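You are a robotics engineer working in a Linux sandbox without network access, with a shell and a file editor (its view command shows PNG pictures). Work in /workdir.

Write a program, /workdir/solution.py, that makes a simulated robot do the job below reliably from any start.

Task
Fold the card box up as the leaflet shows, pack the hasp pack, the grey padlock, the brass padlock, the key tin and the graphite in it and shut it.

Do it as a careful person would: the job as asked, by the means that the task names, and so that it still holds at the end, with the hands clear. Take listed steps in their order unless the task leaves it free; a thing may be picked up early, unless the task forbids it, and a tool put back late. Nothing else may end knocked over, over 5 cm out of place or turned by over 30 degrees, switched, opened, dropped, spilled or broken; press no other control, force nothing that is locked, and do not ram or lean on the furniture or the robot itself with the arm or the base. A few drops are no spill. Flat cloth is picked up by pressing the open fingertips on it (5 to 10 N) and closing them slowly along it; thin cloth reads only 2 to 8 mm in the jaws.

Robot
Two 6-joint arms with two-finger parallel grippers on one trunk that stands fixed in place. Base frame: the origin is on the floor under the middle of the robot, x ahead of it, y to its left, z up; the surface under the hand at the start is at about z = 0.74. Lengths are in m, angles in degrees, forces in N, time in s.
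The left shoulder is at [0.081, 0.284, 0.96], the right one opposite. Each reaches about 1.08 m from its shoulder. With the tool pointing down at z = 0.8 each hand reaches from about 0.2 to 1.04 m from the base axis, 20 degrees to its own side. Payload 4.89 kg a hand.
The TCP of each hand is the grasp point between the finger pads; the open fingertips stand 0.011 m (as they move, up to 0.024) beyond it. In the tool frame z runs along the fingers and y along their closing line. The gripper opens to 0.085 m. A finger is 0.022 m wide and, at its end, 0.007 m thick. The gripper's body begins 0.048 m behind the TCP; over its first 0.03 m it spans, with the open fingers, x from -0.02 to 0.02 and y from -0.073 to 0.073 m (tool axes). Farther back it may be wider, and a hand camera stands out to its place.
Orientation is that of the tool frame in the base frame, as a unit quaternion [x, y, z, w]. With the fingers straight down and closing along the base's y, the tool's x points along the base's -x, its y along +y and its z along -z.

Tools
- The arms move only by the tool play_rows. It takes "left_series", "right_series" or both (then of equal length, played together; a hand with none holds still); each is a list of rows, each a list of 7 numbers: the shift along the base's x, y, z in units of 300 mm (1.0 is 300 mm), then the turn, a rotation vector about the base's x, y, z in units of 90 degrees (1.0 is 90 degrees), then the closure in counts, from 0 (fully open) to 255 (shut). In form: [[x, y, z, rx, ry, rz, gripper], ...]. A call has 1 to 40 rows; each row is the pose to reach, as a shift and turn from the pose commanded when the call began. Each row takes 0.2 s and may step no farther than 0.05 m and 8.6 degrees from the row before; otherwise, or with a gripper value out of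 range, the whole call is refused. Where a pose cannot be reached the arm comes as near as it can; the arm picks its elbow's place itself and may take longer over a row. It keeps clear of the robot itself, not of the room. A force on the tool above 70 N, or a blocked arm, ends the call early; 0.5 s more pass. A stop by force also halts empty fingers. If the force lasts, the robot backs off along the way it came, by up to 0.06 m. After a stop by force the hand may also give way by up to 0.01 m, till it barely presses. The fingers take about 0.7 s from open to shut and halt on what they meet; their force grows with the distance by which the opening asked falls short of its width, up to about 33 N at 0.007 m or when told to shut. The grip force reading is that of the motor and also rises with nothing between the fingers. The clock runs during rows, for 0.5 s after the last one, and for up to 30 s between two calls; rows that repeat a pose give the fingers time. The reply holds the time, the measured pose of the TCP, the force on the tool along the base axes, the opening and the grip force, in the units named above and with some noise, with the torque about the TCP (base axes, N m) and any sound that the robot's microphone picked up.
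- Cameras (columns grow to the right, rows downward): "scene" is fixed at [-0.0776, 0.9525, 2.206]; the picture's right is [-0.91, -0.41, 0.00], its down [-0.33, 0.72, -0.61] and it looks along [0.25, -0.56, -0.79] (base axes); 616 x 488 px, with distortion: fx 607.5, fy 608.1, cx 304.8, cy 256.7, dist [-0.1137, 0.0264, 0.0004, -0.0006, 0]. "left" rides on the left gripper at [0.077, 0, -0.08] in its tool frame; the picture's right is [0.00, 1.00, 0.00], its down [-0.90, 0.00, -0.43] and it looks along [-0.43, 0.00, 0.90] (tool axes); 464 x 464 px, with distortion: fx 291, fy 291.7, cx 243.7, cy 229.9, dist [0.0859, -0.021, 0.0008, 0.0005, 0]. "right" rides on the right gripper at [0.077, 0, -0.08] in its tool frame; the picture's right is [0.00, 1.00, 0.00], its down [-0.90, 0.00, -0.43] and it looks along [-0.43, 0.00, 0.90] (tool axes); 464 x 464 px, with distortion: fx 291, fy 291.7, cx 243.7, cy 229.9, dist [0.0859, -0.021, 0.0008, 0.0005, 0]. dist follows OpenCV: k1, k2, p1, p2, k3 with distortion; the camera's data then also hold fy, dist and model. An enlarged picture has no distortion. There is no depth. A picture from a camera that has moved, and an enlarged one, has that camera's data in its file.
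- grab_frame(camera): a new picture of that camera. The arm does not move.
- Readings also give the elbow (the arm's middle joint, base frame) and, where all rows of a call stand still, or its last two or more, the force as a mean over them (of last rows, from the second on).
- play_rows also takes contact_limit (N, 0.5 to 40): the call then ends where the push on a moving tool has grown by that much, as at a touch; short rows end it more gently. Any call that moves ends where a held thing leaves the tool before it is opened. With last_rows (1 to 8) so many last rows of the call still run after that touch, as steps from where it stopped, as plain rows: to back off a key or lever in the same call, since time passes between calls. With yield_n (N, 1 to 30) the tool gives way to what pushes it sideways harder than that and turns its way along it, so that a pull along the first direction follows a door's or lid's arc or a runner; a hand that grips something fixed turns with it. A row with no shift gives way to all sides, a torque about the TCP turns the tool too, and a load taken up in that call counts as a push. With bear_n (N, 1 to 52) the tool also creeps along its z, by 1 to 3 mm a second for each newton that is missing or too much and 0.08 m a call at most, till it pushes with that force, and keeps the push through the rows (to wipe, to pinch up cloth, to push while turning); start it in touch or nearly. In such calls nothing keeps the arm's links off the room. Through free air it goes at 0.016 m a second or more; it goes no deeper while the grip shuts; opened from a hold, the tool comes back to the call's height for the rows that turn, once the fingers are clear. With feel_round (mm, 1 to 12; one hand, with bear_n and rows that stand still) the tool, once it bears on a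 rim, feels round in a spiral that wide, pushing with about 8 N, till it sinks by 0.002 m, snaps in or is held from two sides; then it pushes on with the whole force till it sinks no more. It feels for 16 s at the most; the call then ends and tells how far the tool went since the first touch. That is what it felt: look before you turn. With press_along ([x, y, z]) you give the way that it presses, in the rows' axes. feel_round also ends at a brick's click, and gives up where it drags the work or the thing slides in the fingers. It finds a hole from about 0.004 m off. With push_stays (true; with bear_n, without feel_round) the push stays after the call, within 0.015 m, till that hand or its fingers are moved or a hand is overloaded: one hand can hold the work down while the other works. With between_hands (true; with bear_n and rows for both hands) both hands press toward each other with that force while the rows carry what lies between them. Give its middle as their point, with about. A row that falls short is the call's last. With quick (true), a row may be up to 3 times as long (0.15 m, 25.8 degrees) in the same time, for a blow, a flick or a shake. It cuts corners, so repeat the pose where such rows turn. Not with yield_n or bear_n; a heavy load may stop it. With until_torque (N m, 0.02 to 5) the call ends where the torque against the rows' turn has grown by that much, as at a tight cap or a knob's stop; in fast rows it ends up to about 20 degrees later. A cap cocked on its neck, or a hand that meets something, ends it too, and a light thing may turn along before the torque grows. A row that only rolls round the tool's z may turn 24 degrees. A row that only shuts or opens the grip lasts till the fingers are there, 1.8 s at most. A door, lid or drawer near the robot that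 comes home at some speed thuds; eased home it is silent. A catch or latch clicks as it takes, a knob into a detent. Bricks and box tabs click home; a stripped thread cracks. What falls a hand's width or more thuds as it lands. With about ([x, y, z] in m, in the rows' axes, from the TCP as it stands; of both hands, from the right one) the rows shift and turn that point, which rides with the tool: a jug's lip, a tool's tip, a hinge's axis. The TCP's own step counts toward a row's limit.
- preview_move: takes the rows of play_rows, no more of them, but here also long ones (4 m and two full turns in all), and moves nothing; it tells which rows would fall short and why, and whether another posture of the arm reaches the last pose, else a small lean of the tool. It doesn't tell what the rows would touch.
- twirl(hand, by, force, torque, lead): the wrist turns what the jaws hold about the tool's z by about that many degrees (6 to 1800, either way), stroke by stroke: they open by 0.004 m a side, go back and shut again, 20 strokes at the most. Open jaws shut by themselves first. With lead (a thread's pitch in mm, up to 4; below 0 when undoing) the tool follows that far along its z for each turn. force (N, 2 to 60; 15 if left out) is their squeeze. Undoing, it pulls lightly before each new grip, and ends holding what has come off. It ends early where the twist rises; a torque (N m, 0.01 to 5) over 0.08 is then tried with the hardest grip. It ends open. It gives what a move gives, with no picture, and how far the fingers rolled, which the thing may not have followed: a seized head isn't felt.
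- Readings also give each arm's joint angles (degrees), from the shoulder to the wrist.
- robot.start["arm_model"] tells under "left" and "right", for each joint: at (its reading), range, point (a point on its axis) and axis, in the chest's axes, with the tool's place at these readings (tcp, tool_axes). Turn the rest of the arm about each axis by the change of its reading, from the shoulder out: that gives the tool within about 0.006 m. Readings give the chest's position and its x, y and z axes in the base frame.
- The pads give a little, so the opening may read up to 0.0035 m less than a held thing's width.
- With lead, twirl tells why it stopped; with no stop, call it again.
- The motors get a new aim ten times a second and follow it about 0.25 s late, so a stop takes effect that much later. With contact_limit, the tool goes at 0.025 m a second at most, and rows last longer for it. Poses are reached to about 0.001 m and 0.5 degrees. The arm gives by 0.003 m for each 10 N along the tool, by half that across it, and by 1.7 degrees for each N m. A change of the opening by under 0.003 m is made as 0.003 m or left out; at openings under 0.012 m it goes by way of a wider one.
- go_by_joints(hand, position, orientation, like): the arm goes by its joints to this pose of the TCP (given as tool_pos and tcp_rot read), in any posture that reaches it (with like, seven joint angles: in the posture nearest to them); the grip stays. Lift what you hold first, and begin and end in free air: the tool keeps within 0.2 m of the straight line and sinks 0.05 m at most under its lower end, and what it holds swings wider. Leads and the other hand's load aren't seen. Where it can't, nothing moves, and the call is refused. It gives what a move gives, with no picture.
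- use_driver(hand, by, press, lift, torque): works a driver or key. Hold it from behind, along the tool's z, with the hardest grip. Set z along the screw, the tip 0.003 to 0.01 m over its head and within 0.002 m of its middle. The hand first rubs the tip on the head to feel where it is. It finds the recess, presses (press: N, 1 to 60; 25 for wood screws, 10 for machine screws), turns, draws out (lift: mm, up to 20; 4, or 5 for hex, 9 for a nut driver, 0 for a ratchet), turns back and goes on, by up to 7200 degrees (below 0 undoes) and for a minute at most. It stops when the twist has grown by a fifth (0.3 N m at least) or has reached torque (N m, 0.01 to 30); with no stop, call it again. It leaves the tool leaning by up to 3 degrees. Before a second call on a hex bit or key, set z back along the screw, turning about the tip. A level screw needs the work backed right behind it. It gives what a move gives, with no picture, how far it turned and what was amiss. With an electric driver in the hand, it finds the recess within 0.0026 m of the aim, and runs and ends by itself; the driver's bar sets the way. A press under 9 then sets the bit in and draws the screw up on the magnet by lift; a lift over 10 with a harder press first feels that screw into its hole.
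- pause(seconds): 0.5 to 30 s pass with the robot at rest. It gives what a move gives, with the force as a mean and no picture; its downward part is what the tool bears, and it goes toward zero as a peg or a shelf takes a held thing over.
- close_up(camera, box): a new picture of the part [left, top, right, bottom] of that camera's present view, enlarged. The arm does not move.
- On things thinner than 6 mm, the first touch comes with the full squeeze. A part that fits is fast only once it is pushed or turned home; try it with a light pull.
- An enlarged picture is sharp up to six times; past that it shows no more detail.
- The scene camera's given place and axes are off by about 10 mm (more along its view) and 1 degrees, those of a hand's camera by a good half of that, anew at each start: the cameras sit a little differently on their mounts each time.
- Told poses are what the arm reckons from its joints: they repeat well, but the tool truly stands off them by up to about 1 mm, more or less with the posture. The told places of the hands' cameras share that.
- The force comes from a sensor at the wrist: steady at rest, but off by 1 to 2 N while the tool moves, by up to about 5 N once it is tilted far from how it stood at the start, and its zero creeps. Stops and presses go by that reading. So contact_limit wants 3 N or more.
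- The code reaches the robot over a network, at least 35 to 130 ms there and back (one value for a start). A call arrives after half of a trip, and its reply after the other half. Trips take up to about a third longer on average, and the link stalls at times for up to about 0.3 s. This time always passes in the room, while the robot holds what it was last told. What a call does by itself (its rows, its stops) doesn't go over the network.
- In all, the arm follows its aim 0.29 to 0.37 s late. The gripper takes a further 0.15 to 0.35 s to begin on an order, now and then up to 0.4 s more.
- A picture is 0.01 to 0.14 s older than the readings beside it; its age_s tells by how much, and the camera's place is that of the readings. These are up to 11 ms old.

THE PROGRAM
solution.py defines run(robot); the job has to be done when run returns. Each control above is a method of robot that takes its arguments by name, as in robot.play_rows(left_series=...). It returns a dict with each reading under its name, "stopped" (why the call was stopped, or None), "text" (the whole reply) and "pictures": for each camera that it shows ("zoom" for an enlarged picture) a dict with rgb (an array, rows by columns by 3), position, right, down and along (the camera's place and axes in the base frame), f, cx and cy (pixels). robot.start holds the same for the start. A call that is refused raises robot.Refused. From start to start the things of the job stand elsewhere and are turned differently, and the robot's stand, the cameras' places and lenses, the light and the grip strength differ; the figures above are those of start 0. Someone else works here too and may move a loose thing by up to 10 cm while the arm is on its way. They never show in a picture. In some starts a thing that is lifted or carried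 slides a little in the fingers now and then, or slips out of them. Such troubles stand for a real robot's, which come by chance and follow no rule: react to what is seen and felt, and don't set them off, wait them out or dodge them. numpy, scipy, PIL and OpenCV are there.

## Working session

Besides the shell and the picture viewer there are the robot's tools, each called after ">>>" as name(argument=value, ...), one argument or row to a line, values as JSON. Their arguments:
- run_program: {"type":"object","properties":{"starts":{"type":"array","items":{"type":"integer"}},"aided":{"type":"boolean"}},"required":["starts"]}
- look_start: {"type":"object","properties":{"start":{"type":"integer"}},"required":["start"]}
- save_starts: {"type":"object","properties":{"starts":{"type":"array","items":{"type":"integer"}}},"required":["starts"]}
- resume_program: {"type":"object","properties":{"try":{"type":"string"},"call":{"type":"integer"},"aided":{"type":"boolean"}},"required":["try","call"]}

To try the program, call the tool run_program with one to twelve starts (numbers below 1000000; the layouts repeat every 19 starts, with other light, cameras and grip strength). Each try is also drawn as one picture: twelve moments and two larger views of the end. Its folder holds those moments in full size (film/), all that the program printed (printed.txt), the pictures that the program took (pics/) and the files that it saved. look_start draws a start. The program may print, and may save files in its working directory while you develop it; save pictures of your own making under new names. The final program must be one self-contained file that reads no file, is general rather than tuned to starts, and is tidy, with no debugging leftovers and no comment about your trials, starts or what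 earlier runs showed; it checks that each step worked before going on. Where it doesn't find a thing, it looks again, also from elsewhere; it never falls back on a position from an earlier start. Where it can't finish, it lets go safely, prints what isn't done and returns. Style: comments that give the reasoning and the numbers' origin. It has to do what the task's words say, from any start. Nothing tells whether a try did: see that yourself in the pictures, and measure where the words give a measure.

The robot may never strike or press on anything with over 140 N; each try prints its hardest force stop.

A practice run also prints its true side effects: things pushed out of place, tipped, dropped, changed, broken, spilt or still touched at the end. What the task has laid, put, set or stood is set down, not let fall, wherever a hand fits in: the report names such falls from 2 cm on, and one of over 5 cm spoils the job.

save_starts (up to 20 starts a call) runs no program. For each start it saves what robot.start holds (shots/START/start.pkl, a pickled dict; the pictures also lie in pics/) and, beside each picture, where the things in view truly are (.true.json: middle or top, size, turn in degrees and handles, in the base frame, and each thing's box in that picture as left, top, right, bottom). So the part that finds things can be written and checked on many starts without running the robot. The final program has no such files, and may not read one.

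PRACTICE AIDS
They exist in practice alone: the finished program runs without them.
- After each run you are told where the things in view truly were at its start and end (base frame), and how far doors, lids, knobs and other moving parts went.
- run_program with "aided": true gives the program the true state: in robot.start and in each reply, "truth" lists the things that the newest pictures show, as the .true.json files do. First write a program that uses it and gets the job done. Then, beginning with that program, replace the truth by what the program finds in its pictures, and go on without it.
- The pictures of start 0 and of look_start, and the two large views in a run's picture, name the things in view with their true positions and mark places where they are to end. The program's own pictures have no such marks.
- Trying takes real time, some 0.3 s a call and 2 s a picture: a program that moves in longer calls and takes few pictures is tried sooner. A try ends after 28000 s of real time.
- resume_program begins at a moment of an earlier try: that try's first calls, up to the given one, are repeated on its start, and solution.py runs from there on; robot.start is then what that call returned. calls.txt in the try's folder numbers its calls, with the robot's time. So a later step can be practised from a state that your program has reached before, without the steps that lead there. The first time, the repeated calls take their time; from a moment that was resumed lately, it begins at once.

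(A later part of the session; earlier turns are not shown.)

```bash
cd /workdir && cat src/d_eyes.py src/e_items.py src/dev1.py
```

```text
class Camera:
    """What is learnt about a hand camera: the error of its mount (mm and degrees) and its colour cast."""

    def __init__(self):
        self.mount, self.gains = np.zeros(6), np.ones(3, np.float32)


class View:
    """One picture of a hand camera. Colours are judged by their shares of blue and green against red,
    which shade and exposure leave alone: blue is 0.2 of red on the wooden table, 0.6 on card, 1 on paper."""
    CARD_TINT = np.array([1, 0.82, 0.6])

    def __init__(self, picture, camera, gap=85):
        self.picture, self.camera, self.mount = picture, camera, camera.mount
        self.rgb = np.asarray(picture["rgb"], np.float32) * camera.gains
        red, green, blue = np.moveaxis(cv2.GaussianBlur(self.rgb, (0, 0), 0.7) + 4, 2, 0)
        self.red, self.green, self.blue = red, green / red, blue / red
        # The fingers fill the lower part of the picture, but for the gap between them.
        rows, columns = np.indices(red.shape)
        self.free = (rows < picture["cy"] + 24 + gap / 4) | (abs(columns - picture["cx"]) < 1.05 * gap)
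        warm = (red > 30) & (self.blue < 0.78) & (self.green < 0.95) & self.free
        self.card = np.where(warm, np.clip((self.blue - 0.4) / 0.1, -1, 1), 0).astype(np.float32)

    def cast(self, box):
        """The gains that give the flat blank the card's usual tint."""
        on = (self.cover(box, folded({})) > 0) & (self.card > 0)
        return self.CARD_TINT / (1, np.median(self.green[on]), np.median(self.blue[on]))

    def station(self, mount=None):
        """The camera's place and axes (rows), put right by the error of its mount (mm and degrees)."""
        mount = self.mount if mount is None else mount
        told = np.array([self.picture[key] for key in ("right", "down", "along")])
        return np.array(self.picture["position"]) * 1000 + mount[:3] @ told, turn(np.radians(mount[3:])) @ told

    def pixels(self, points, mount=None):
        place, camera = self.station(mount)
        x, y, z = np.moveaxis((points - place) @ camera.T, -1, 0)
        # What lies beside or behind the camera is put well outside the picture.
        z = np.maximum(z, np.hypot(x, y) / 1.6 + 1e-6)
        x, y = x / z, y / z
        k1, k2, p1, p2, k3 = self.picture["dist"]
        r2 = x * x + y * y
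        scale = 1 + r2 * (k1 + r2 * (k2 + r2 * k3))
        u = x * scale + 2 * p1 * x * y + p2 * (r2 + 2 * x * x)
        v = y * scale + 2 * p2 * x * y + p1 * (r2 + 2 * y * y)
        return np.stack([u * self.picture["f"] + self.picture["cx"], v * self.picture["fy"] + self.picture["cy"]], -1)

    @staticmethod
    def read(image, pixels):
        """The image's values at these pixels (rows, columns, 2); 0 outside the picture."""
        return cv2.remap(image.astype(np.float32), pixels.astype(np.float32), None, cv2.INTER_LINEAR)

    def cover(self, box, corners):
        """Where the box would show in this picture."""
        mask = np.zeros(self.card.shape, np.uint8)
        for panel in corners.values():
            rim = np.linspace(panel, np.roll(panel, -1, 1), 4).reshape(-1, 3)
            outline = self.pixels(box.point(rim))
            cv2.fillConvexPoly(mask, cv2.convexHull(np.round(outline * 16).astype(np.int32)), 1, shift=4)
        return mask

    def ripple(self, box, a, b):
        """How strongly the flutes of a cut edge show along the line from a to b (box frame), or up to
        3 mm beside it. They repeat about every 6 mm; slots, creases and wood grain are plain along their length."""
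        line = np.linspace(a, b, int(np.linalg.norm(b - a)))
        pixels = self.pixels(box.point(line + np.arange(-3, 3.1, 0.5)[:, None, None] * np.cross(unit(b - a), UP)))
        shade = np.log(self.read(self.rgb[..., 1], pixels) + 8)
        swing = np.abs(shade[:, 3:-3] - (shade[:, :-6] + shade[:, 6:]) / 2)
        return np.median(swing * self.read(self.free, pixels[:, 3:-3]), 1).max()


class Plan:
    """A square grid on a level plane, to lay pictures out as seen from straight above."""

    def __init__(self, centre, half, cell, height=TABLE):
        self.corner, self.cell = np.subtract(centre[:2], half), cell
        steps = np.arange(0, 2 * half, cell)
        x, y = np.meshgrid(self.corner[0] + steps, self.corner[1] + steps)
        self.points = np.stack([x, y, np.full(x.shape, height)], -1)

    def draw(self, view, image):
        return view.read(image, view.pixels(self.points))

    def best(self, layers, stamps):
        """The (score, place, key) of the stamp that gathers the most evidence. A stamp has an image for
        each layer of evidence, with its origin in the middle."""
        found = []
        for key, stamp in stamps:
            _, score, _, cell = cv2.minMaxLoc(sum(cv2.filter2D(layer, -1, image, borderType=cv2.BORDER_CONSTANT)
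                                                  for layer, image in zip(layers, stamp)))
            found.append((score, self.corner + np.array(cell) * self.cell, key))
        return max(found, key=lambda item: item[0])

    def stamp(self, outlines, half):
        """Convex outlines (mm about the origin) as an image."""
        middle = int(half / self.cell)
        image = np.zeros((2 * middle + 1,) * 2, np.float32)
        for outline in outlines:
            cells = np.round((np.asarray(outline) / self.cell + middle) * 16).astype(np.int32)
            cv2.fillConvexPoly(image, cv2.convexHull(cells), 1, shift=4)
        return image


def search_box(views, box, angles, swing):
    """The box's rough place: its shape, as the first view's camera would see it on the table, is tried
    everywhere and turned by up to `swing` degrees."""
    plan = Plan(box.origin, 520, 5)
    evidence = np.clip(sum(plan.draw(view, view.card) for view in views), -1, 1)
    eye, corners = views[0].station()[0], folded(angles)

    def shadow(frame, panel):
        rays = frame.point(panel.reshape(-1, 3)) - eye
        return (eye + rays * (TABLE - eye[2]) / rays[:, 2:] - frame.origin)[:, :2]

    frames = [box.moved(0, 0, degrees) for degrees in np.arange(-swing, swing + 1, 3)]
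    _, place, frame = plan.best([evidence], ((f, [plan.stamp([shadow(f, p) for p in corners.values()], 420)])
                                             for f in frames))
    return Frame(*place, frame.heading, box.mirrored)


def rim_points(corners):
    """Points all round each panel (face, point, xyz), with each edge's direction and its panel's middle."""
    points, along, middles = [], [], []
    for name, panel in corners.items():
        outline = np.array(PANELS[name][3])
        for i in range(len(outline)):
            count = int(np.linalg.norm(outline[i] - outline[i - 1]) / 7)
            share = (np.arange(1, count) / max(count, 1))[None, :, None]
            points.append(panel[:, i - 1, None] + share * (panel[:, i] - panel[:, i - 1])[:, None])
            along += [unit(panel[0, i] - panel[0, i - 1])] * share.size
            middles += [panel.mean((0, 1))] * share.size
    return np.concatenate(points, 1), np.array(along), np.array(middles)


def match_rim(view, box, angles, reach):
    """Pairs the box's outline with the border between card and table, up to `reach` pixels away. Gives the
    points' indices in rim_points, the pixels found and the normals there, and how many points were tried."""
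    corners = folded(angles)
    points, along, middles = rim_points(corners)
    faces = view.pixels(box.point(points))
    run = view.pixels(box.point(points[0] + along)) - faces[0]
    normals = run[:, ::-1] * (1, -1) / (np.linalg.norm(run, axis=1, keepdims=True) + 1e-9)
    normals *= np.sign(np.sum(normals * (faces.mean(0) - view.pixels(box.point(middles))), 1))[:, None]
    face = np.argmax(np.sum(faces * normals, 2), 0)
    at = faces[face, np.arange(len(face))]

    def across(image, offsets):
        return view.read(image, at[:, None] + normals[:, None] * np.asarray(offsets)[:, None])

    outer = across(view.cover(box, corners), [2.5, 4, 6]).max(1) < 0.5
    steps = np.arange(-reach - 3, reach + 3.1, 0.5)
    card, blue = across(view.card, steps), across(view.blue, steps)
    # An edge has card 1.5 to 3 pixels before it and wood as far behind it; of several, the nearest counts.
    last = len(steps) - 12
    before = np.min([card[:, k:k + last] for k in range(4)], 0)
    behind = np.max([card[:, k:k + last] for k in range(9, 13)], 0)
    clean = (before > 0.3) & (behind < -0.3)
    start = np.argmin(np.where(clean, np.abs(steps[6:6 + last]), np.inf), 1)
    window = np.take_along_axis(blue, start[:, None] + np.arange(13), 1)
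    inside, outside = window[:, :3].mean(1, keepdims=True), window[:, -3:].mean(1, keepdims=True)
    share = np.clip((window - outside) / np.maximum(inside - outside, 0.05), 0, 1)
    offset = steps[start] + 0.5 * (share.sum(1) - 0.5)
    tried = outer & (np.abs(across(view.card, [-4, 4])).min(1) > 0.3)
    good = np.flatnonzero(outer & clean.any(1))
    return (face[good], good), (at + normals * offset[:, None])[good], normals[good], np.count_nonzero(tried)


def fit_box(views, box, angles, loose=(), calibrate=False):
    """Fits the box's place, and the angles of the `loose` creases, to its outline in the views. With
    `calibrate` the errors of the cameras' mounts are fitted too. Also gives how many outline points
    agree, and what share that is of those in view."""
    mounts = list({id(view.mount): view.mount for view in views}.values()) if calibrate else []
    # What each unknown may be off by; for a mount it is the stated 5 mm (more along the view) and 0.5 degrees.
    spread = np.r_[10, 10, 3, [10] * len(loose), [5, 5, 8, 0.5, 0.5, 0.5] * len(mounts)]

    def unpack(x):
        bent = {**angles, **{name: angles.get(name, 0) + change for name, change in zip(loose, x[3:])}}
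        return box.moved(*x[:3]), bent, dict(zip(map(id, mounts), x[3 + len(loose):].reshape(-1, 6)))

    def misses(x, matches):
        frame, bent, errors = unpack(x)
        points = frame.point(rim_points(folded(bent))[0] if loose else rim)
        return np.concatenate([np.sum((view.pixels(points[index], errors.get(id(view.mount))) - found) * normals, 1)
                               for view, (index, found, normals, _) in zip(views, matches)])

    x, rim = np.zeros(len(spread)), rim_points(folded(angles))[0]
    for reach in (14, 8, 4, 3):
        matches = [match_rim(view, *unpack(x)[:2], reach) for view in views]
        x = least_squares(lambda x: np.r_[misses(x, matches), 0.5 * x / spread], x, x_scale=spread,
                          loss="cauchy", f_scale=reach / 6, max_nfev=12).x
        for mount in mounts:
            mount[:] = unpack(x)[2][id(mount)]
    agree = np.count_nonzero(np.abs(misses(x, matches)) < 1.5)
    return *unpack(x)[:2], agree, agree / max(sum(match[3] for match in matches), agree, 1)


def overlap(views, box, angles):
    """The pixels of card less those of wood where the box would show."""
    corners = folded(angles)
    return sum(view.card[view.cover(box, corners) > 0].sum() for view in views)


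def scan_crease(views, box, angles, name):
    """The angle of one crease at which the box covers the most card and the least wood. Where the
    pictures cannot tell, the angle stays as it was expected. Ears stand before card, so they are
    found by their fluted upper edge instead."""
    def score(angle):
        return overlap(views, box, {**angles, name: angle}) - 3 * abs(angle - angles.get(name, 0))

    def flutes(angle):
        edge = folded({**angles, name: angle})[name].mean(0)[1:3]
        return max(view.ripple(box, *edge) for view in views)

    if name.endswith("ear"):
        return max(range(-25, 135, 3), key=flutes)
    return max([angles.get(name, 0), *range(-15, 111, 5)], key=score)


def unmoved(views, box, angles):
    """Whether the box is within about 4 mm of this place: then a shift of 8 mm or more fits the pictures
    worse, or along an edge just as well, but never clearly better."""
    here = overlap(views, box, angles)
    gains = np.array([[overlap(views, box.moved(*far * ray(a), 0), angles) - here for a in np.arange(8) * np.pi / 4]
                      for far in (8, 35, 80)])
    log("   glance", gains[0].min().round(), gains.max(1).round())  # dev
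    return gains.max() < -0.1 * gains[0].min() and gains[0].min() < -500


def lid_angle(views, box):
    """The angle of a lid that is nearly shut: the one at which its print lies alike in two views.
    None if there is no such angle."""
    def printed(view, lid):
        strip = np.array([lid_point(90, lid, along, -CARD / 2) for along in range(60, 160)])
        pixels = view.pixels(box.point(strip[:, None] + np.outer(np.arange(-88, 89), (1, 0, 0))))
        shade = np.log(view.read(view.rgb[..., 1], pixels) + 8)
        free = cv2.erode((view.read(view.free, pixels) > 0.99).astype(np.uint8), np.ones((13, 13)))
        detail = (cv2.GaussianBlur(shade, (0, 0), 1) - cv2.GaussianBlur(shade, (0, 0), 4)) * free
        return detail / (np.linalg.norm(detail) + 1e-6)

    likeness, lid = max((np.sum(printed(views[0], lid) * printed(views[1], lid)), lid) for lid in np.arange(55, 100, 0.5))
    log("   likeness", round(likeness, 2), lid)  # dev
    return lid if likeness > 0.55 else None


class Room:
    """What the box and the hands have to keep to: the table's top, the leaflet and the green board."""
    LEAN = np.radians(28)                       # the leaflet leans back by this much
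    HEIGHT, DEPTH, WIDTH = 265, 193, 420        # and its stand measures this
    ITEM_TOP = 30                               # the board with the things on it

    def __init__(self, views):
        plan, raised = (Plan((520, -50), 620, 2, TABLE + height) for height in (0, 11))

        def seen(plan, masks):
            union = np.max([plan.draw(view, mask & view.free) > 0.5 for view, mask in zip(views, masks)], 0)
            return cv2.morphologyEx(union.astype(np.uint8), cv2.MORPH_OPEN, np.ones((5, 5))) > 0

        wood = seen(plan, [view.card < -0.5 for view in views])
        card = seen(plan, [view.card > 0.5 for view in views])
        paper = seen(plan, [(view.blue > 0.78) & (view.green < 1.1) & (view.red > 90) for view in views])
        green = seen(raised, [view.green > np.maximum(1.0, view.blue + 0.15) for view in views])
        # The leaflet's foot is where, going away from the robot, table or card gives way to paper.
        foot = plan.points[paper & ~np.roll(paper, 1, 1) & np.roll(wood | card, 5, 1) & np.roll(wood | card, 9, 1)]
        if wood.sum() < 10000 or len(foot) < 50 or green.sum() < 1000:
            raise Trouble("the table, the leaflet or the board was not found")
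        self.top = ConvexHull(plan.points[wood][:, :2]).equations
        _, labels, stats, _ = cv2.connectedComponentsWithStats(green.astype(np.uint8))
        cells = raised.points[labels == 1 + np.argmax(stats[1:, cv2.CC_STAT_AREA])][:, :2]
        middle, size, degrees = cv2.minAreaRect(cells.astype(np.float32))
        self.board, self.board_half = np.array(middle), np.array(size) / 2 + 5
        self.board_axes = ray(np.radians([degrees, degrees + 90])).T
        self.set_leaflet(foot[(foot[:, 0] > plan.points[wood][:, 0].min() + 250) & (self.from_board(foot) > 20), :2])

    def set_leaflet(self, points):
        lines = [(normal, distance) for normal in ray(np.radians(np.arange(-35, 35, 0.5))).T
                 for distance in points[::8] @ normal]
        points = max((points[abs(points @ normal - distance) < 3] for normal, distance in lines), key=len)
        self.back = unit([1, -np.polyfit(points[:, 1], points[:, 0], 1)[0]])
        self.foot = np.mean(points @ self.back) - 4     # the sheet's lower edge stands a little proud
        self.across = np.array([-self.back[1], self.back[0]])
        # An end that was hidden may lie as far out as the leaflet's width allows.
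        low, high = np.percentile(points @ self.across, [1, 99])
        self.ends = min(low, high - self.WIDTH), max(high, low + self.WIDTH)

    def on_table(self, points):
        return -(points[..., :2] @ self.top[:, :2].T + self.top[:, 2]).max(-1)

    def from_leaflet(self, points):
        """Distance from the leaflet's stand; like the next one it errs low and is negative inside."""
        behind, height = points[..., :2] @ self.back - self.foot, points[..., 2] - TABLE
        across = points[..., :2] @ self.across
        return np.max([height * np.sin(self.LEAN) - behind * np.cos(self.LEAN), height - self.HEIGHT,
                       behind - self.DEPTH, self.ends[0] - across, across - self.ends[1]], 0)

    def from_board(self, points):
        beside = (np.abs((points[..., :2] - self.board) @ self.board_axes.T) - self.board_half).max(-1)
        return np.maximum(beside, points[..., 2] - TABLE - self.ITEM_TOP)


def laid(flat, foot, heading):
    """Points of a flat shape, turned to the heading and put at `foot`."""
    return foot + np.column_stack([flat, np.zeros(len(flat))]) @ turn(UP * heading).T


class Item:
    """A thing to pack. Its own x runs along its length, on a padlock toward the shackle; the jaws close
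    across its width. Sizes are those of its body (mm), hues in degrees."""

    def __init__(self, name, size, hues, place, along, shackle=0, disc=False):
        self.name, self.hues, self.place, self.along = name, hues, place, along
        self.length, self.width, self.height = size
        self.shackle, self.disc = shackle, disc
        corners = ray(np.radians(np.arange(0, 360, 20))).T if disc else [(1, 1), (1, -1), (-1, -1), (-1, 1)]
        self.body = np.multiply(corners, size[:2]) / 2
        foot, top, out = self.length / 2, self.length / 2 + shackle, 0.37 * self.width
        bars = [[(foot, out), (top - 9, out), (top - 9, out - 6), (foot, out - 6)],
                [(top - 9, out), (top, out - 11), (top, 0), (top - 6, 0), (top - 11, out - 6)]]
        self.bars = [np.multiply(bar, (1, s)) for bar in bars for s in (1, -1)] if shackle else []

    def evidence(self, view):
        """Two images that are +1 where the body's colour shows, or a shackle's, and -1 for other colours.
        Glare and lettering only add white, so hue tells the things apart, and white counts a little for any."""
        hue, colour, light = np.moveaxis(cv2.cvtColor(cv2.GaussianBlur(view.rgb, (0, 0), 0.8), cv2.COLOR_RGB2HSV), 2, 0)
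        pale = colour < 0.17
        if self.hues:
            # Card and wood have hues up to about 35, like shaded brass, but card is duller and wood is richer.
            own = (hue > self.hues[0]) & (hue < self.hues[1]) & ~pale & ((abs(hue - 32) > 8) | (abs(colour - 0.65) < 0.13))
        else:
            own = pale & (light > 40) & (light < 215)
        own = cv2.morphologyEx(cv2.medianBlur(own.astype(np.uint8), 3), cv2.MORPH_CLOSE, np.ones((9, 9))) > 0
        # Chrome mirrors the room and the card, only duller.
        chrome = (pale | (colour < 0.34) & (hue < 60)) & (light > 40)
        return [np.select([own, pale & (light > 150), pale], [1, 0.4, -0.2], -1) * view.free,
                np.where(chrome, 1, -1) * view.free]

    def find(self, view, near, reach, room):
        """Its foot's middle, its heading and the score of the best match within `reach` of the point `near`."""
        evidence, eye = self.evidence(view), view.station()[0]
        foot, heading, span = np.array(near, float), 0, 0 if self.disc else 180 if self.shackle else 90
        for cell, step in ((2, 6), (1, 1)):
            plan = Plan(foot, reach + 70, cell, foot[2] + self.height)
            # Seen from aside, the thing's foot peeps out from under its top, toward the camera.
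            peep = (eye - foot)[:2] * self.height / (eye - foot)[2]
            possible = (room.on_table(plan.points) > 0) & (room.from_leaflet(plan.points) > 0)
            layers = [np.where(possible, plan.draw(view, image), -1).astype(np.float32) for image in evidence]
            score, place, heading = plan.best(layers, ((a, self.stamp(plan, a, peep)) for a in
                                                       heading + np.radians(np.arange(-span, span + 1, step))))
            foot[:2], reach, span = place, 0, min(span, 6)
        return foot, heading, score

    def stamp(self, plan, heading, peep):
        """The thing's shape less a border round it, scaled so that a perfect match gives 1.5.
        Half of a padlock's score comes from its shackle."""
        def part(outlines, weight):
            shape = plan.stamp(outlines, 70)
            border = cv2.dilate(shape, np.ones((3, 3)), iterations=6 // plan.cell) - shape
            return weight * (shape / shape.sum() - 0.5 * border / border.sum())

        R = turn(UP * heading)[:2, :2].T
        body = [np.vstack([self.body @ R, self.body @ R + peep])]
        if self.shackle:
            return [part(body, 0.7), part([bar @ R + peep / 2 for bar in self.bars], 0.3)]
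        return [part(body, 1)]

    def outline(self, foot, heading):
        return laid(np.vstack([*np.linspace(self.body, np.roll(self.body, 1, 0), 8), *self.bars]), foot, heading)

    def fingers(self, foot, heading, shift, spare):
        """Where the fingers stand that take it `shift` along from its middle, with `spare` room beside each."""
        return laid([(shift + x, side * (self.width / 2 + spare + y))
                     for x in (-11, -4, 4, 11) for y in (0, 6, 13) for side in (1, -1)], foot, heading)


# In the order of packing. The places (box frame) leave room for the fingers between the things, and for
# the lid's wings and tuck along the walls.
ITEMS = [Item("hasp pack", (92, 38, 18), (195, 255), (-37, 33), (1, 0)),
         Item("grey padlock", (36, 45, 18), None, (-52, -22), (0, -1), shackle=29),
         Item("brass padlock", (33, 40, 16), (33, 66), (9.5, -22), (0, -1), shackle=26),
         Item("key tin", (46, 46, 18), (110, 165), (51, 36), (0, 1), disc=True),
         Item("graphite", (78, 26, 18), (-1, 20), (62, -32), (0, 1))]


# ---------------- dev harness ----------------
import pickle, time, base64, traceback, zlib
np.set_printoptions(precision=1,suppress=True,linewidth=200)
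LOG=open('log.txt','w')
def log(*a): print(*a,file=LOG,flush=True)
def true_frame(d):
    ps=[];ls=[]
    L={'card box front wall':(0,89),'card box back wall':(0,-89),'card box left side':(101.3,0),'card box right side':(-101.3,0)}
    for n,l in L.items():
        if n in d: ps.append(d[n]['pivot'][:2]); ls.append(l)
    if 'card box' in d: ps.append(d['card box']['centre'][:2]); ls.append((0,0))
    if 'card box lid' in d and 'card box back wall' in d and abs(d['card box back wall']['now'])<3:
        ps.append(d['card box lid']['pivot'][:2]); ls.append((0,-138.4))
        if abs(d['card box lid']['now'])<3: ps.append(d['card box lid']['centre'][:2]); ls.append((0,-222.7))
    if len(ps)<2: return None
    P=np.array(ps)@[1,1j]*1000; Lc=np.array(ls)@[1,1j]
    r=np.sum((P-P.mean())*np.conj(Lc-Lc.mean())); r/=abs(r); o=P.mean()-r*Lc.mean()
    return Frame(o.real,o.imag,np.angle(r)+np.pi/2)
class Proxy:
    def __init__(s,r):
        s.r=r; s.n=0; s.start=dict(r.start); s.Refused=r.Refused; s.truth={}; s.pics=0; s.kept={}
    def __getattr__(s,k):
        def f(**kw):
            t=getattr(s.r,k)(**kw); s.n+=1
            if k!='grab_frame':
                s.truth={}
                if t.get('stopped'): log('   STOP',t['stopped'][:200])
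                if t.get('heard'): log('   HEARD',t['heard'])
            else:
                s.truth.update({x['name']:x for x in t.get('truth') or []})
                s.kept[s.n]=(kw['camera'],{k:v for k,v in t['pictures'][kw['camera']].items() if k!='rgb'},t.get('truth'),s.job.box and dict(s.job.box.__dict__),dict(s.job.bent),s.job.rig.opening(kw['camera']))
            return t
        return f
SHORT={'lid':'lid','lid flap':'tuck'}
def angles(job):
    out=[]; known=job.__dict__.setdefault('known',{})
    for n,t in job.robot.truth.items():
        if n.startswith('card box') and 'now' in t:
            m=n[9:]; m=SHORT.get(m) or ''.join(w[0] for w in m.split())
            if abs(t['now']-known.get(m,0))>1.5: out.append(f"{m}={t['now']:.0f}"); known[m]=t['now']
    return ' '.join(out)
def compare(job):
    B=true_frame(job.robot.truth)
    if B is not None:
        log(f"   [{job.rig.reply['clock']:.0f}s #{job.robot.n}] true at",job.box.local(B.origin)[:2],'%.1f'%((np.degrees(B.heading-job.box.heading)+180)%360-180),angles(job))
def show(job,tag,cam):
    g=job.rig
    if SHOW: job.robot.grab_frame(camera=cam)
    log(f"   [{g.reply['clock']:.0f}s #{job.robot.n}]",tag,'FL',job.box.axes@g.force('left'),'FR',job.box.axes@g.force('right'),angles(job))
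def compare_item(job,item,found):
    t=job.robot.truth.get(item.name); s=''
    if t and found:
        a=np.radians(t['yaw']+(90 if item.shackle else 0)); c=np.array(t['centre'][:2])*1000-ray(a)*item.shackle/2
        per=360 if item.shackle else 180; e=found[0][:2]-c
        s='err %.1f %.1f %.0f tilt %s'%(e@ray(a),e@ray(a+np.pi/2),0 if item.disc else (np.degrees(found[1]-a)+per/2)%per-per/2,t.get('tilt'))
    log(f'   #{job.robot.n} spot',item.name,found and (job.box.local(found[0]),round(found[2],2)),s)
Worker.compare,Worker.show,Worker.compare_item=compare,show,compare_item
def dump(job):
    return dict(box=job.box and job.box.__dict__,room=job.room and job.room.__dict__,bent=job.bent,seen=job.seen,inside=job.inside,cams={h:c.__dict__ for h,c in job.cameras.items()},model=job.robot.start['arm_model'])
def restore(job,st):
    job.box=Frame.__new__(Frame); job.box.__dict__.update(st['box']); job.room=Room.__new__(Room); job.room.__dict__.update(st['room'])
    job.bent,job.seen,job.inside=dict(st['bent']),dict(st['seen']),list(st.get('inside',[]))
    for h,c in st['cams'].items(): job.cameras[h].__dict__.update(c)
    job.front,job.back=HANDS[::-1] if job.box.mirrored else HANDS
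    job.rig.obstacles.append(lambda balls: (job.room.from_leaflet(balls[:, :3]) - balls[:, 3]).min())
def run(robot):
    global print
    robot=Proxy(robot); first=0; t0=time.time()
    print=lambda *a,file=None,flush=None: LOG.write(' '.join(map(str,a))+'\n') and LOG.flush()
    if STATE:
        st=pickle.loads(zlib.decompress(base64.b64decode(STATE))); first=st['step']; robot.n=st['call']
        robot.start={**robot.pause(seconds=0.5),'arm_model':st['model']}
    job=robot.job=Packer(robot)
    if STATE: restore(job,st)
    try:
        for k,(name,step) in list(enumerate(job.steps()))[first:LAST]:
            pickle.dump({**dump(job),'step':k,'call':robot.n},open(f'state{k}.pkl','wb'))
            log(f"== {k} {name} #{robot.n} {job.rig.reply['clock']:.0f}s real {time.time()-t0:.0f}")
            HOOK(job,k)
            step()
        log('DONE',job.rig.reply['clock'],round(time.time()-t0))
    except Exception:
        log('FAILED',traceback.format_exc()[-700:])
    pickle.dump(robot.kept,open('kept.pkl','wb'))
    job.stand_clear()
def HOOK(job,k): pass
TRACE=False
```

```bash
cd /workdir && python3 tools/sumry.py 054; ls runs/054_start14 | head -30; grep -n "== " runs/054_start14/log.txt | head -20; cat tools/lg.py
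```

```text
054_start1 DONE 792.0 1127 | 1:slide 3:click46 7:slide lid 92.5
054_start2 DONE 745.6 1099 | 1:slide 3:click46 14:t111 14:t118 lid 92.5
054_start3 DONE 735.8 1076 | 1:slide 3:click46 lid 93.0
054_start4 DONE 807.1 1178 | 1:slide 3:click46 7:pry 14:t111 lid 92.5
054_start6 DONE 816.5 1237 | 1:slide 3:rolled 3:rolled 3:click40 7:slide lid 92.5
054_start7 DONE 876.3 1254 | 1:slide 3:click46 9:RETRY(stopped in row 5 (left hand): the held thing left ) 9:g 13:RETRY(stopped in row 21 (left hand): the held thing left) 13:RETRY(stopped in row 10 (left hand): the force on the to) 13:RETRY(stopped in row 10 (left hand): the force on the to) 13:g 14:t111 14:t118 lid 93.0
054_start8 DONE 763.5 1130 | 1:slide 3:click40 7:slide lid 93.0
054_start12 DONE 818.8 1174 | 1:slide 3:slide 3:click40 4:slide lid 92.5
054_start13 DONE 776.7 1180 | 1:slide 3:click46 14:t111 14:t118 lid 93.0
054_start14 FAILED@14 <run_path>.Trouble: it did not work in 4 attempts | 1:slide 2:slide 3:rolled 3:click40 4:slide 7:slide 12:g 13:g 14:t111 14:t118 14:RETRY(the lid jams) lid None 14:t104 lid None 14:t104 lid None 14:t104 lid None
054_start15 DONE 761.9 1104 | 1:slide 3:slide 3:click46 7:slide lid 91.5
054_start18 DONE 792.8 1129 | 2:slide 3:click40 7:slide lid 91.5
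calls.txt
film
film.png
kept.pkl
log.txt
pics
printed.txt
solution.py
state0.pkl
state1.pkl
state10.pkl
state11.pkl
state12.pkl
state13.pkl
state14.pkl
state2.pkl
state3.pkl
state4.pkl
state5.pkl
state6.pkl
state7.pkl
state8.pkl
state9.pkl
1:== 0 find the blank #0 0s real 0
4:== 1 fold the sides up #16 22s real 26
28:== 2 fold the front ears in #66 140s real 191
43:== 3 lock the front wall #105 212s real 290
68:== 4 fold the back ears in #171 346s real 512
85:== 5 lift the tuck #212 417s real 617
94:== 6 fold the back wall up #231 461s real 683
101:== 7 fold the wings in #250 501s real 745
124:== 8 raise the lid #300 616s real 910
136:== 9 pack the hasp pack #330 676s real 997
147:== 10 pack the grey padlock #349 710s real 1039
153:== 11 pack the brass padlock #364 741s real 1078
162:== 12 pack the key tin #382 772s real 1113
170:== 13 pack the graphite #401 813s real 1159
177:== 14 shut the lid #418 844s real 1193
import sys,re
run=sys.argv[1]; a,b=(int(x) for x in (sys.argv[2:4]+['0','99'][len(sys.argv[2:4]):])); on=False; n=0
for l in open(f'/workdir/runs/{run}/log.txt'):
    if l.startswith('=='): on=a<=int(l.split()[1])<=b
    l=re.sub(r'np\.\w+\(([^)]*)\)',r'\1',l.rstrip()); l=l.replace('; the commanded pose is now the measured one','').replace('(the readings are from after the stop)','')
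    if 'left the tool' in l and 'row 3' in l: continue
    if 'q' in sys.argv and re.match(r'\s+(glance|look|goal|table|hold|side room)',l): continue
    if on: print(l[:170]); n+=1
    if n>=int(sys.argv[4] if len(sys.argv)>4 else 80): break
```

```bash
cd /workdir && python3 tools/lg.py 054_start14 7 14 130
```

```text
== 7 fold the wings in #250 501s real 745
   goal (array([ 430., -320.]), -90, 'far', array([-20.6,   3. ])) lack 14 13 17 -> 22
   glance -9764.0 [ -2655. -18779. -30501.]
   look [(241, 0.9)] {'back wall': 4}
   [519s #260] true at [ 0.8 -1.8] 0.2
   glance -7440.0 [  -891. -20993. -46744.]
   hold [-6.4 -0.2 44.1] [ -23.4 -284.4    5.4]
   table -1.0 [0.5 0.6 1.4]
   push 16.6 32.8 slid -1.0 [17.1 -0.3 -0.3]
   [542s #271] pried FL [-6.  -1.4 45.1] FR [ 8.5  0.7 10.2]
   [558s #274] peak FL [-5.9 -1.1 44.8] FR [3.4 1.  2.7]
   look [(241, 0.89)] {'far wing': 97, 'back wall': 5}
   [569s #280] true at [ 0.7 -2. ] 0.1 rlw=95 lid=-1
   glance -6891.0 [ -1649. -18373. -32458.]
   hold [-1.1 -1.1 43.8] [  24.4 -179.4    5.1]
   table -1.0 [ 0.7 -0.7  1.4]
   push 17.3 32.8 slid -0.4 [-17.9  -2.7   4.9]
   [591s #291] pried FL [-9.9 -4.6 13.1] FR [-1.5 -0.8 43.1]
   [608s #294] peak FL [-4.3  0.2  2.7] FR [-1.7 -1.1 43.4]
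   look [(241, 0.91)] {'near wing': 95, 'back wall': 6}
   [616s #300] true at [ 0.6 -2. ] 0.2
== 8 raise the lid #300 616s real 910
   glance -9118.0 [  1313. -18483. -35179.]
   look [(240, 0.9)] {'back wall': 6}
   [626s #306] true at [ 0.5 -2. ] 0.1
   glance -8843.0 [  1679. -18215. -34996.]
   look [(241, 0.91)] {'back wall': 6}
   [636s #312] true at [ 0.6 -2.1] 0.2
   hold [-0.3  2.3 13.7] [ 0.3 -9.6  9. ]
   [656s #320] raised 88 FL [ 1.  -0.7 -7.6] FR [-0.9 -1.4 14.6]
   look [(232, 0.88)] {'back wall': 33}
   [676s #330] true at [ 0.8 -1.6] 0.4 tuck=49 llw=94
== 9 pack the hasp pack #330 676s real 997
   #333 spot hasp pack (array([ 143.6, -555.8,   11. ]), 1.32) err -0.8 -0.5 0 tilt 0
   #334 spot grey padlock (array([ 255.1, -623.6,   11. ]), 0.94) err -3.9 -1.4 3 tilt 0
   #334 spot brass padlock (array([ 243.7, -533.5,   11. ]), 1.02) err -2.7 0.9 -2 tilt 0
   #334 spot key tin (array([ 121.8, -662.7,   11. ]), 1.13) err 0.2 -0.4 0 tilt 0
   #334 spot graphite (array([  74.5, -572.3,   11. ]), 1.25) err 0.2 -0.4 -0 tilt 0
   #336 spot hasp pack (array([ 143.5, -561.8,   11. ]), 1.28) err 5.2 0.2 0 tilt 0
   grip hasp pack 38.0 7.7
   glance -7775.0 [ -1039. -11872. -25436.]
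   set down 0.3 [-1.6  0.4  3.6]
   #349 spot hasp pack (array([-42.,  32.,   3.]), 1.3) err 0.8 -0.4 0 tilt 0
== 10 pack the grey padlock #349 710s real 1039
   #351 spot grey padlock (array([ 255.1, -622.6,   11. ]), 0.87) err -4.0 -0.4 0 tilt 0
   grip grey padlock 45.199999999999996 20.5
   glance -5488.0 [ -1055. -11443. -18546.]
   set down 0.1 [-1.   0.9  2.2]
   #364 spot grey padlock (array([-55., -22.,   3.]), 0.85) err -5.8 0.8 0 tilt 0
== 11 pack the brass padlock #364 741s real 1078
   #366 spot brass padlock (array([ 243.7, -534.5,   11. ]), 0.92) err -2.6 -0.1 -1 tilt 0
   grip brass padlock 40.0 20.2
   glance -1133.0 [  175. -2940. -9764.]
   look [(77, 1.0)] {'back wall': 26}
   [761s #375] true at [ 0.6 -0.7] 0.1 rbe=85 bw=36 lbe=85 ls=90
   STOP stopped in row 13 (left hand): the force on the tool changed by as much as was asked; the commanded pose now lies on the row's line, as far along as the tool got
   set down 0.1 [-1.2 -0.2  0.7] stopped in row 13 (left hand): the force on the tool changed by as much as was a
   #382 spot brass padlock (array([  9.4, -22.2,   3. ]), 0.94) err -2.5 0.2 0 tilt 0
== 12 pack the key tin #382 772s real 1113
   #384 spot key tin (array([ 131.8, -656.1,   11. ]), 1.15) err -2.9 0.2 0 tilt 0
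   grip key tin 45.5 5.6
   grip key tin 45.5 19.7
   glance -6903.0 [ -1086. -12168. -19934.]
   set down -0.1 [-1.7  1.2  4.3]
   #399 spot key tin (array([52., 40.,  3.]), 0.49) err 1.5 -0.8 0 tilt 0
   #401 spot key tin (array([53., 40.,  3.]), 0.96) err 1.4 0.2 0 tilt 0
== 13 pack the graphite #401 813s real 1159
   #403 spot graphite (array([  84.2, -571.4,   11. ]), 1.25) err 2.2 -0.2 0 tilt 0
   grip graphite 26.0 7.0
   grip graphite 25.5 11.9
   glance -5073.0 [  -919.  -7531. -10945.]
   set down 0.2 [-0.4  0.3  3.8]
   #418 spot graphite (array([ 63., -32.,   3.]), 1.24) err 3.3 0.6 0 tilt 0
== 14 shut the lid #418 844s real 1193
   glance -2934.0 [ -1255. -10053. -19469.]
   [866s #424] T158 FL [-1.2 -2.   3.1] FR [ 0.5 -0.3  3.7]
   [870s #426] tuck 104 FL [ -3.7 -10.   12. ] FR [-0.2  4.8 -0.3]
   [872s #427] T163 FL [ -4.4 -10.9  19.1] FR [ 2.   4.3 -2.2]
   [875s #429] tuck 111 FL [-3.7 -9.4 13.9] FR [-0.4  4.4 -0.7]
   [876s #430] T163 FL [ -4.8 -11.8  20.4] FR [ 1.2  4.1 -3. ]
   [880s #432] tuck 118 FL [-3.1 -8.5 14. ] FR [ 1.5  4.1 -0.6]
   [881s #433] T163 FL [ -3.7 -10.1  20.9] FR [ 0.9  3.5 -2.8]
Starting the step again: the lid jams
   likeness 0.29 98.5
   lid None
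   look [(171, 0.84), (40, 0.78)] {'back wall': 43, 'lid': 27}
   [899s #444] true at [ 0.5 -1.9] 0.3 tuck=56 rlw=89 lid=32
   glance -4447.0 [  1167.  -5663. -15817.]
   look [(173, 0.83), (46, 1.0)] {'back wall': 43}
   [909s #450] true at [ 0.3 -1.9] 0.4
   glance -4532.0 [  1070.  -6246. -16952.]
   look [(171, 0.83), (50, 1.0)] {'back wall': 43}
   [918s #456] true at [ 0.1 -1.6] 0.4
   [935s #459] T158 FL [-1.8 -1.4  1.6] FR [-0.1 -0.3  3.2]
   [940s #461] tuck 104 FL [-1.6 -1.3  1.6] FR [0.5 0.6 3.1]
   [941s #462] T163 FL [-2.1 -1.1  2. ] FR [0.6 0.1 3.6]
   [942s #463] T166 FL [-2.  -0.9  1.6] FR [ 0.4 -0.4  3.4]
   [944s #464] T169 FL [-2.1 -1.3  1.6] FR [ 0.6 -0.3  3.5]
   [947s #466] T176 FL [-1.6 -1.5  1.5] FR [ 0.7 -0.4  4. ]
   [948s #467] T181 FL [-1.8 -0.9  1.6] FR [ 0.3 -0.4  3.9]
   [949s #468] T184 FL [-1.6 -1.1  1.9] FR [ 0.5 -0.3  3.8]
   [950s #469] T186 FL [-1.4 -0.9  1.7] FR [ 0.6 -0.1  4. ]
   likeness 0.3 94.0
   lid None
   look [(272, 0.96)] {'back wall': 11, 'lid': 26}
   [968s #477] true at [ 0.4 -1.7] 0.7 tuck=62
   glance -7778.0 [    34.  -9647. -20053.]
   [986s #482] T158 FL [-1.2 -4.8  7.8] FR [0.1 0.2 3.2]
   [991s #484] tuck 104 FL [-1.2 -3.2  6.1] FR [0.1 0.5 3.7]
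   [992s #485] T163 FL [-1.5 -2.1  3.3] FR [0.2 0.3 3.8]
   [994s #486] T166 FL [-2.3 -4.9  8.6] FR [0.  0.1 4.1]
   [995s #487] T169 FL [-2.1 -7.3 12.2] FR [0.7 0.1 3.7]
   [998s #489] T176 FL [-2.3 -9.8 16.8] FR [-0.  -0.4  3.2]
   [999s #490] T181 FL [-1.5 -2.6  4.9] FR [ 0.2 -0.6  3. ]
   [1000s #491] T184 FL [-3.  -5.7  9.7] FR [ 0.3 -0.7  3.1]
   likeness 0.14 61.5
   lid None
   look [(115, 0.53), (231, 0.94)] {'back wall': 16, 'lid': 30}
   [1018s #499] true at [ 0.5 -2.1] 0.2 rbe=83 bw=15
   glance -6433.0 [ -1777. -11553. -22022.]
   [1037s #504] T158 FL [-1.6 -3.5  4.9] FR [ 0.3 -0.   3.9]
   [1041s #506] tuck 104 FL [-1.5 -2.   4.8] FR [0.6 0.8 3.1]
   [1043s #507] T163 FL [-1.  -2.4  4.9] FR [0.5 0.  3.8]
   [1044s #508] T166 FL [-1.3 -5.1  9. ] FR [0.6 0.2 3.9]
   [1046s #509] T169 FL [-1.7 -1.7  3.4] FR [ 0.4 -0.   3.7]
   [1048s #511] T176 FL [-2.2 -4.9  8.5] FR [ 0.4 -0.3  3.4]
   [1050s #512] T181 FL [-0.9 -2.3  3.9] FR [ 0.4 -0.   3.6]
   [1051s #513] T184 FL [-1.1 -4.3  6.9] FR [ 0.4 -0.   3.9]
   [1052s #514] T186 FL [-1.4 -5.3  9.4] FR [ 0.4 -0.2  3.5]
   likeness 0.05 99.5
```

```bash
cd /workdir && for s in 1 2 3 4 6 7 8 12 13 14 15 18; do echo "-- $s"; python3 tools/lg.py 054_start$s 3 3 80 q | grep -E "rolled|press|true" | cut -c1-150; done
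```

```text
-- 1
   [249s #117] rolled FL [-1.7 -7.3 17. ] FR [-2.4 -4.9 43.7]
   [261s #124] press 40 clicks 0 [63.9 83.  53.1] FL [ 0.1 -0.3 -0.3] FR [-8.2 -5.5 38.8]
   [266s #127] press 46 clicks 2 [64.5 82.8 50.4] FL [-0.1  0.5 -0.6] FR [-8.  -6.5 43.5]
   [279s #134] true at [-2.4 -1.3] 0.5 wt=94 ls=90 lfe=90 iw=86 fw=89 rfe=90
-- 2
   [241s #116] rolled FL [-4.  -7.  26.6] FR [-2.8 -4.  43. ]
   [253s #123] press 40 clicks 0 [63.3 83.5 53.1] FL [ 0.9  1.8 -0.9] FR [-10.   -2.3  38.8]
   [257s #126] press 46 clicks 2 [63.8 82.6 50.3] FL [-0.   0.8 -0.5] FR [-10.1  -3.9  44. ]
   [270s #133] true at [-0.8  0.1] 0.0 wt=93 ls=90 lfe=90 iw=86 fw=89
-- 3
   [238s #115] rolled FL [-3.2 -4.  25.4] FR [-3.3 -4.1 43.6]
   [250s #122] press 40 clicks 0 [63.7 83.7 53.1] FL [ 0.8 -0.4 -0.8] FR [-10.3  -2.4  38.5]
   [254s #125] press 46 clicks 2 [64.4 83.4 50.3] FL [ 0.1  0.9 -0.4] FR [-11.2  -4.3  44.1]
   [266s #132] true at [-0.9 -1.4] 0.6 wt=93 ls=90 lfe=90 iw=86 fw=89 rfe=90
-- 4
   [246s #115] rolled FL [-4.5 -6.1 30.7] FR [-3.8 -4.5 43.8]
   [258s #122] press 40 clicks 0 [64.1 83.5 53.5] FL [ 1.1  0.7 -0.8] FR [-10.4  -2.8  38.1]
   [262s #125] press 46 clicks 2 [64.3 82.6 51.1] FL [0.6 0.4 0.4] FR [-11.7  -4.5  43.3]
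   [274s #132] true at [-2.3 -0.3] 0.3 wt=94 ls=90 lfe=90 iw=86 fw=89
-- 6
   [236s #115] rolled FL [-5.  -7.1 33. ] FR [-2.8 -4.5 42.9]
   [247s #122] press 40 clicks 0 [65.1 83.5 52.5] FL [ 1.  -0.  -1.3] FR [-4.5 -4.8 36.5]
   [251s #125] press 46 clicks 0 [65.2 83.3 52.7] FL [-2.9  0.8  1.4] FR [-5.2 -4.  45.7]
   [255s #128] press 52 clicks 0 [65.4 83.3 52.8] FL [0.3 2.8 1.2] FR [-7.4 -4.2 53.9]
   [266s #134] true at [ 0.5 -0.5] -0.1 iw=73 wt=43 lfe=85 fw=52 rfe=85
   [268s #137] true at [ 0.1 -0.3] -0.1
   [289s #147] rolled FL [ 0.5  2.7 -1. ] FR [-4.8 -5.  46.2]
   [300s #155] true at [-0.  -0.3] -0.3
   [302s #158] true at [-0.2  0.2] -0.3
   [324s #168] rolled FL [-0.9  4.5  6.4] FR [-3.2 -4.4 43.9]
   [337s #175] press 40 clicks 2 [63.1 83.  51.8] FL [ 0.5  0.3 -0.6] FR [-8.  -3.9 37.2]
   [347s #181] true at [-2.3  0.1] 0.6 wt=94 lfe=90 fw=89 iw=86 ls=90 rfe=90
-- 7
   [254s #116] rolled FL [-2.5 -6.9 23.2] FR [-3.1 -3.9 44.1]
   [267s #123] press 40 clicks 0 [63.9 83.3 52.6] FL [ 0.8 -1.  -1.1] FR [-9.1 -2.2 38.7]
   [272s #126] press 46 clicks 2 [64.6 82.9 49.9] FL [ 0.4 -0.9 -0.9] FR [-9.7 -3.1 43.6]
   [285s #133] true at [-2.7 -0.1] 0.8 wt=94 ls=90 lfe=90 iw=86 fw=89 rfe=90 rs=90
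-- 8
   [241s #114] rolled FL [-3.8  0.7 23.1] FR [-3.3 -3.5 43.4]
   [256s #122] press 40 clicks 2 [64.3 82.8 51. ] FL [ 0.5 -0.2 -1.7] FR [-10.8  -6.2  38.5]
   [270s #129] true at [-2.1  1.2] 0.3 wt=94 lfe=90 iw=86 fw=89 ls=90 rfe=90
-- 12
   [224s #108] true at [-0.  -0.3] -0.1
   [273s #125] rolled FL [-3.8 -4.3 29.4] FR [-3.6 -3.6 44.9]
   [286s #132] press 40 clicks 2 [63.9 82.7 50.8] FL [ 0.5  0.6 -0.3] FR [-8.5 -2.3 36.8]
   [298s #139] true at [-2.5 -0.6] 0.4 wt=93 lfe=90 iw=86 fw=89 ls=90 rfe=90
-- 13
   [246s #114] rolled FL [-5.5 -1.7 31.4] FR [-2.6 -4.3 44.1]
   [258s #121] press 40 clicks 0 [63.6 84.  53.1] FL [ 0.3  0.6 -0.8] FR [-6.3 -1.  38.7]
   [263s #124] press 46 clicks 2 [64.4 82.9 50.2] FL [-0.4  0.9 -0.7] FR [-7.6 -4.4 42.8]
   [276s #131] true at [-2.8 -0.4] 0.5 wt=94 ls=90 lfe=90 iw=86 fw=89
-- 14
   [261s #123] rolled FL [-1.9 -3.2 43.3] FR [ 1.2 -8.3 12.9]
   [273s #130] press 40 clicks 0 [63.6 85.7 53.3] FL [-6.  -6.4 37.9] FR [ 0.1 -0.8  0.1]
   [278s #133] press 46 clicks 0 [64.  86.3 53. ] FL [-5.9 -8.4 44.6] FR [ 1.   1.7 -0.6]
   [284s #136] press 52 clicks 0 [64.7 86.7 52.9] FL [-5.8 -7.2 50.5] FR [0.9 0.9 0.2]
   [295s #143] true at [ 0.9 -1.1] 0.0 iw=71 wt=39 rfe=85 fw=52
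   [298s #146] true at [ 0.6 -0.8] -0.0
   [320s #156] rolled FL [-2.6 -1.3 43.8] FR [-0.4 -6.  12.5]
   [334s #164] press 40 clicks 2 [63.8 85.1 51.6] FL [-5.2 -6.3 37.1] FR [ 0.6 -0.3  0.3]
   [346s #171] true at [-1.2 -0.9] -0.5 wt=94 rs=90 rfe=90 iw=86 fw=89
-- 15
   [204s #108] true at [ 1.6 -0.6] 0.2
   [249s #126] rolled FL [-4.8 -8.3 28.9] FR [-3.6 -4.5 42.7]
   [261s #133] press 40 clicks 0 [63.5 83.3 52.6] FL [ 1.4  0.8 -0.6] FR [-8.1 -4.5 38.1]
   [265s #136] press 46 clicks 2 [63.9 82.4 49.9] FL [0.8 0.3 0.3] FR [-8.  -4.8 43.4]
   [276s #143] true at [-0.9 -0.8] 0.5 wt=94 lfe=90 ls=90 iw=86 fw=89 rfe=90
-- 18
   [241s #114] rolled FL [-3.4 -7.6 24.5] FR [-2.8 -5.  44.1]
   [255s #122] press 40 clicks 2 [64.8 83.  50.5] FL [ 0.5  1.2 -1.1] FR [-3.1 -5.  36.5]
   [268s #129] true at [-1.8 -0.6] 0.2 wt=94 lfe=90 iw=86 fw=89 ls=90 rfe=90
```

```bash
cd /workdir && python3 tools/lg.py 054_start7 13 13 60; cat tools/ov.py | head -40
```

```text
== 13 pack the graphite #343 728s real 1053
   #345 spot graphite (array([143.8, 504. ,  11. ]), 1.11) err -4.2 0.3 -3 tilt 0
   grip graphite 25.6 11.4
   STOP stopped in row 21 (left hand): the held thing left the tool
Starting the step again: stopped in row 21 (left hand): the held thing left the tool
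   #353 spot graphite (array([ 83.7, 125.5,   0. ]), 1.31) err -1.2 -0.5 0 tilt 0
   #355 spot graphite (array([ 81.8, 126.5,   0. ]), 1.19) err 1.0 -0.6 0 tilt 0
   #358 spot graphite (array([ 85.7, 123.5,   0. ]), 1.05) err -3.9 0.4 -1 tilt 0
   STOP stopped in row 10 (left hand): the force on the tool changed by as much as was asked; the commanded pose now lies on the row's line, as far along as the tool got
Starting the step again: stopped in row 10 (left hand): the force on the tool changed by as much as was asked; the commanded pose now lies on the row's line, as far along
   #364 spot graphite (array([ 83.7, 124.5,   0. ]), 1.28) err -1.6 0.4 -2 tilt 0
   #366 spot graphite (array([ 83.7, 125.5,   0. ]), 1.19) err -1.2 -0.5 0 tilt 0
   #369 spot graphite (array([ 85.7, 123.5,   0. ]), 1.08) err -3.9 0.4 0 tilt 0
   STOP stopped in row 10 (left hand): the force on the tool changed by as much as was asked; the commanded pose now lies on the row's line, as far along as the tool got
Starting the step again: stopped in row 10 (left hand): the force on the tool changed by as much as was asked; the commanded pose now lies on the row's line, as far along
   #375 spot graphite (array([ 82.7, 125.5,   0. ]), 1.28) err -0.3 -0.1 -2 tilt 0
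   #377 spot graphite (array([ 81.8, 126.5,   0. ]), 1.22) err 1.0 -0.6 0 tilt 0
   #380 spot graphite (array([ 85.7, 123.5,   0. ]), 1.05) err -3.9 0.4 -1 tilt 0
   grip graphite 25.6 11.5
   glance -7705.0 [ -2302. -15344. -29144.]
   STOP stopped in row 13 (left hand): the force on the tool changed by as much as was asked; the commanded pose now lies on the row's line, as far along as the tool got
   set down 3.4 [-0.6 -0.5 -0.9] stopped in row 13 (left hand): the force on the tool changed by as much as was a
   #393 spot graphite (array([ 62.4, -33.3,   3. ]), 1.2) err -2.9 0.8 -1 tilt 0
"""ov.py RUN call... : program pictures with the believed box drawn in -> v/o.png"""
import sys,glob,pickle; sys.path.insert(0,'/workdir/tools')
from off import *
import cv2
S=load()
def views(run):
    k=pickle.load(open(f'/workdir/runs/{run}/kept.pkl','rb'))
    st=pickle.load(open(sorted(glob.glob(f'/workdir/runs/{run}/state*.pkl'),key=lambda f:int(f.split('state')[-1][:-4]))[-1],'rb'))
    M={h:S.Camera() for h in S.HANDS}
    for h,c in st['cams'].items(): M[h].__dict__.update(c)
    files={}
    for f in glob.glob(f'/workdir/runs/{run}/pics/*.json'):
        if 'true' in f: continue
        j=json.load(open(f))
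        if 'age_s' in j: files[(tuple(j['position']),round(j['age_s'],3))]=f[:-5]+'.png'
    def get(n,gap=85):
        cam,data,truth,box,bent,gap=(*k[n],gap)[:6]
        f=files[(tuple(float(x) for x in data['position']),round(data['age_s'],3))]
        B=None
        if box: B=S.Frame.__new__(S.Frame); B.__dict__.update(box)
        return S.View({**data,'rgb':cv2.imread(f)[:,:,::-1]},M[cam],gap),B,dict(bent),{t['name']:t for t in truth or []}
    return k,get
def draw(v,B,bent,on=True):
    im=np.ascontiguousarray(v.picture['rgb'][:,:,::-1])
    if on:
        for p in S.folded(bent).values():
            rim=np.linspace(p[1],np.roll(p[1],-1,0),6).transpose(1,0,2).reshape(-1,3)
            cv2.polylines(im,[np.round(v.pixels(B.point(rim))*16).astype(np.int32)],True,(255,0,0),1,cv2.LINE_AA,4)
    return im
def montage(ims,cols=3):
    ims=ims+[ims[0]*0]*(-len(ims)%cols if len(ims)>cols else 0)
    cv2.imwrite('/workdir/v/o.png',np.vstack([np.hstack(ims[i:i+cols]) for i in range(0,len(ims),cols)]))
if __name__=='__main__':
    k,get=views(sys.argv[1]); ims=[]
    for a in sys.argv[2:]:
        if not a.isdigit(): continue
        v,B,bent,_=get(int(a)); im=draw(v,B,bent,'raw' not in sys.argv); cv2.putText(im,a+k[int(a)][0][0],(5,20),0,.7,(0,0,255),2); ims.append(im)
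    montage(ims,2 if len(ims)==4 else 3)
```

```bash
cd /workdir && python3 tools/ov.py 054_start7 353 358 369 380; sed -n 356,362p runs/054_start7/calls.txt | cut -c1-250; sed -n 379,386p runs/054_start7/calls.txt | cut -c1-250
```

```text
356 752.8 s grab_frame
357 754.8 s play_rows
358 754.9 s grab_frame
359 757.1 s play_rows
360 758.4 s play_rows
361 761.3 s play_rows
362 763.1 s play_rows
379 788.2 s play_rows
380 788.4 s grab_frame
381 789.9 s play_rows
382 791.2 s play_rows
383 794.0 s play_rows
384 796.6 s play_rows
385 801.0 s play_rows
386 801.1 s grab_frame
```

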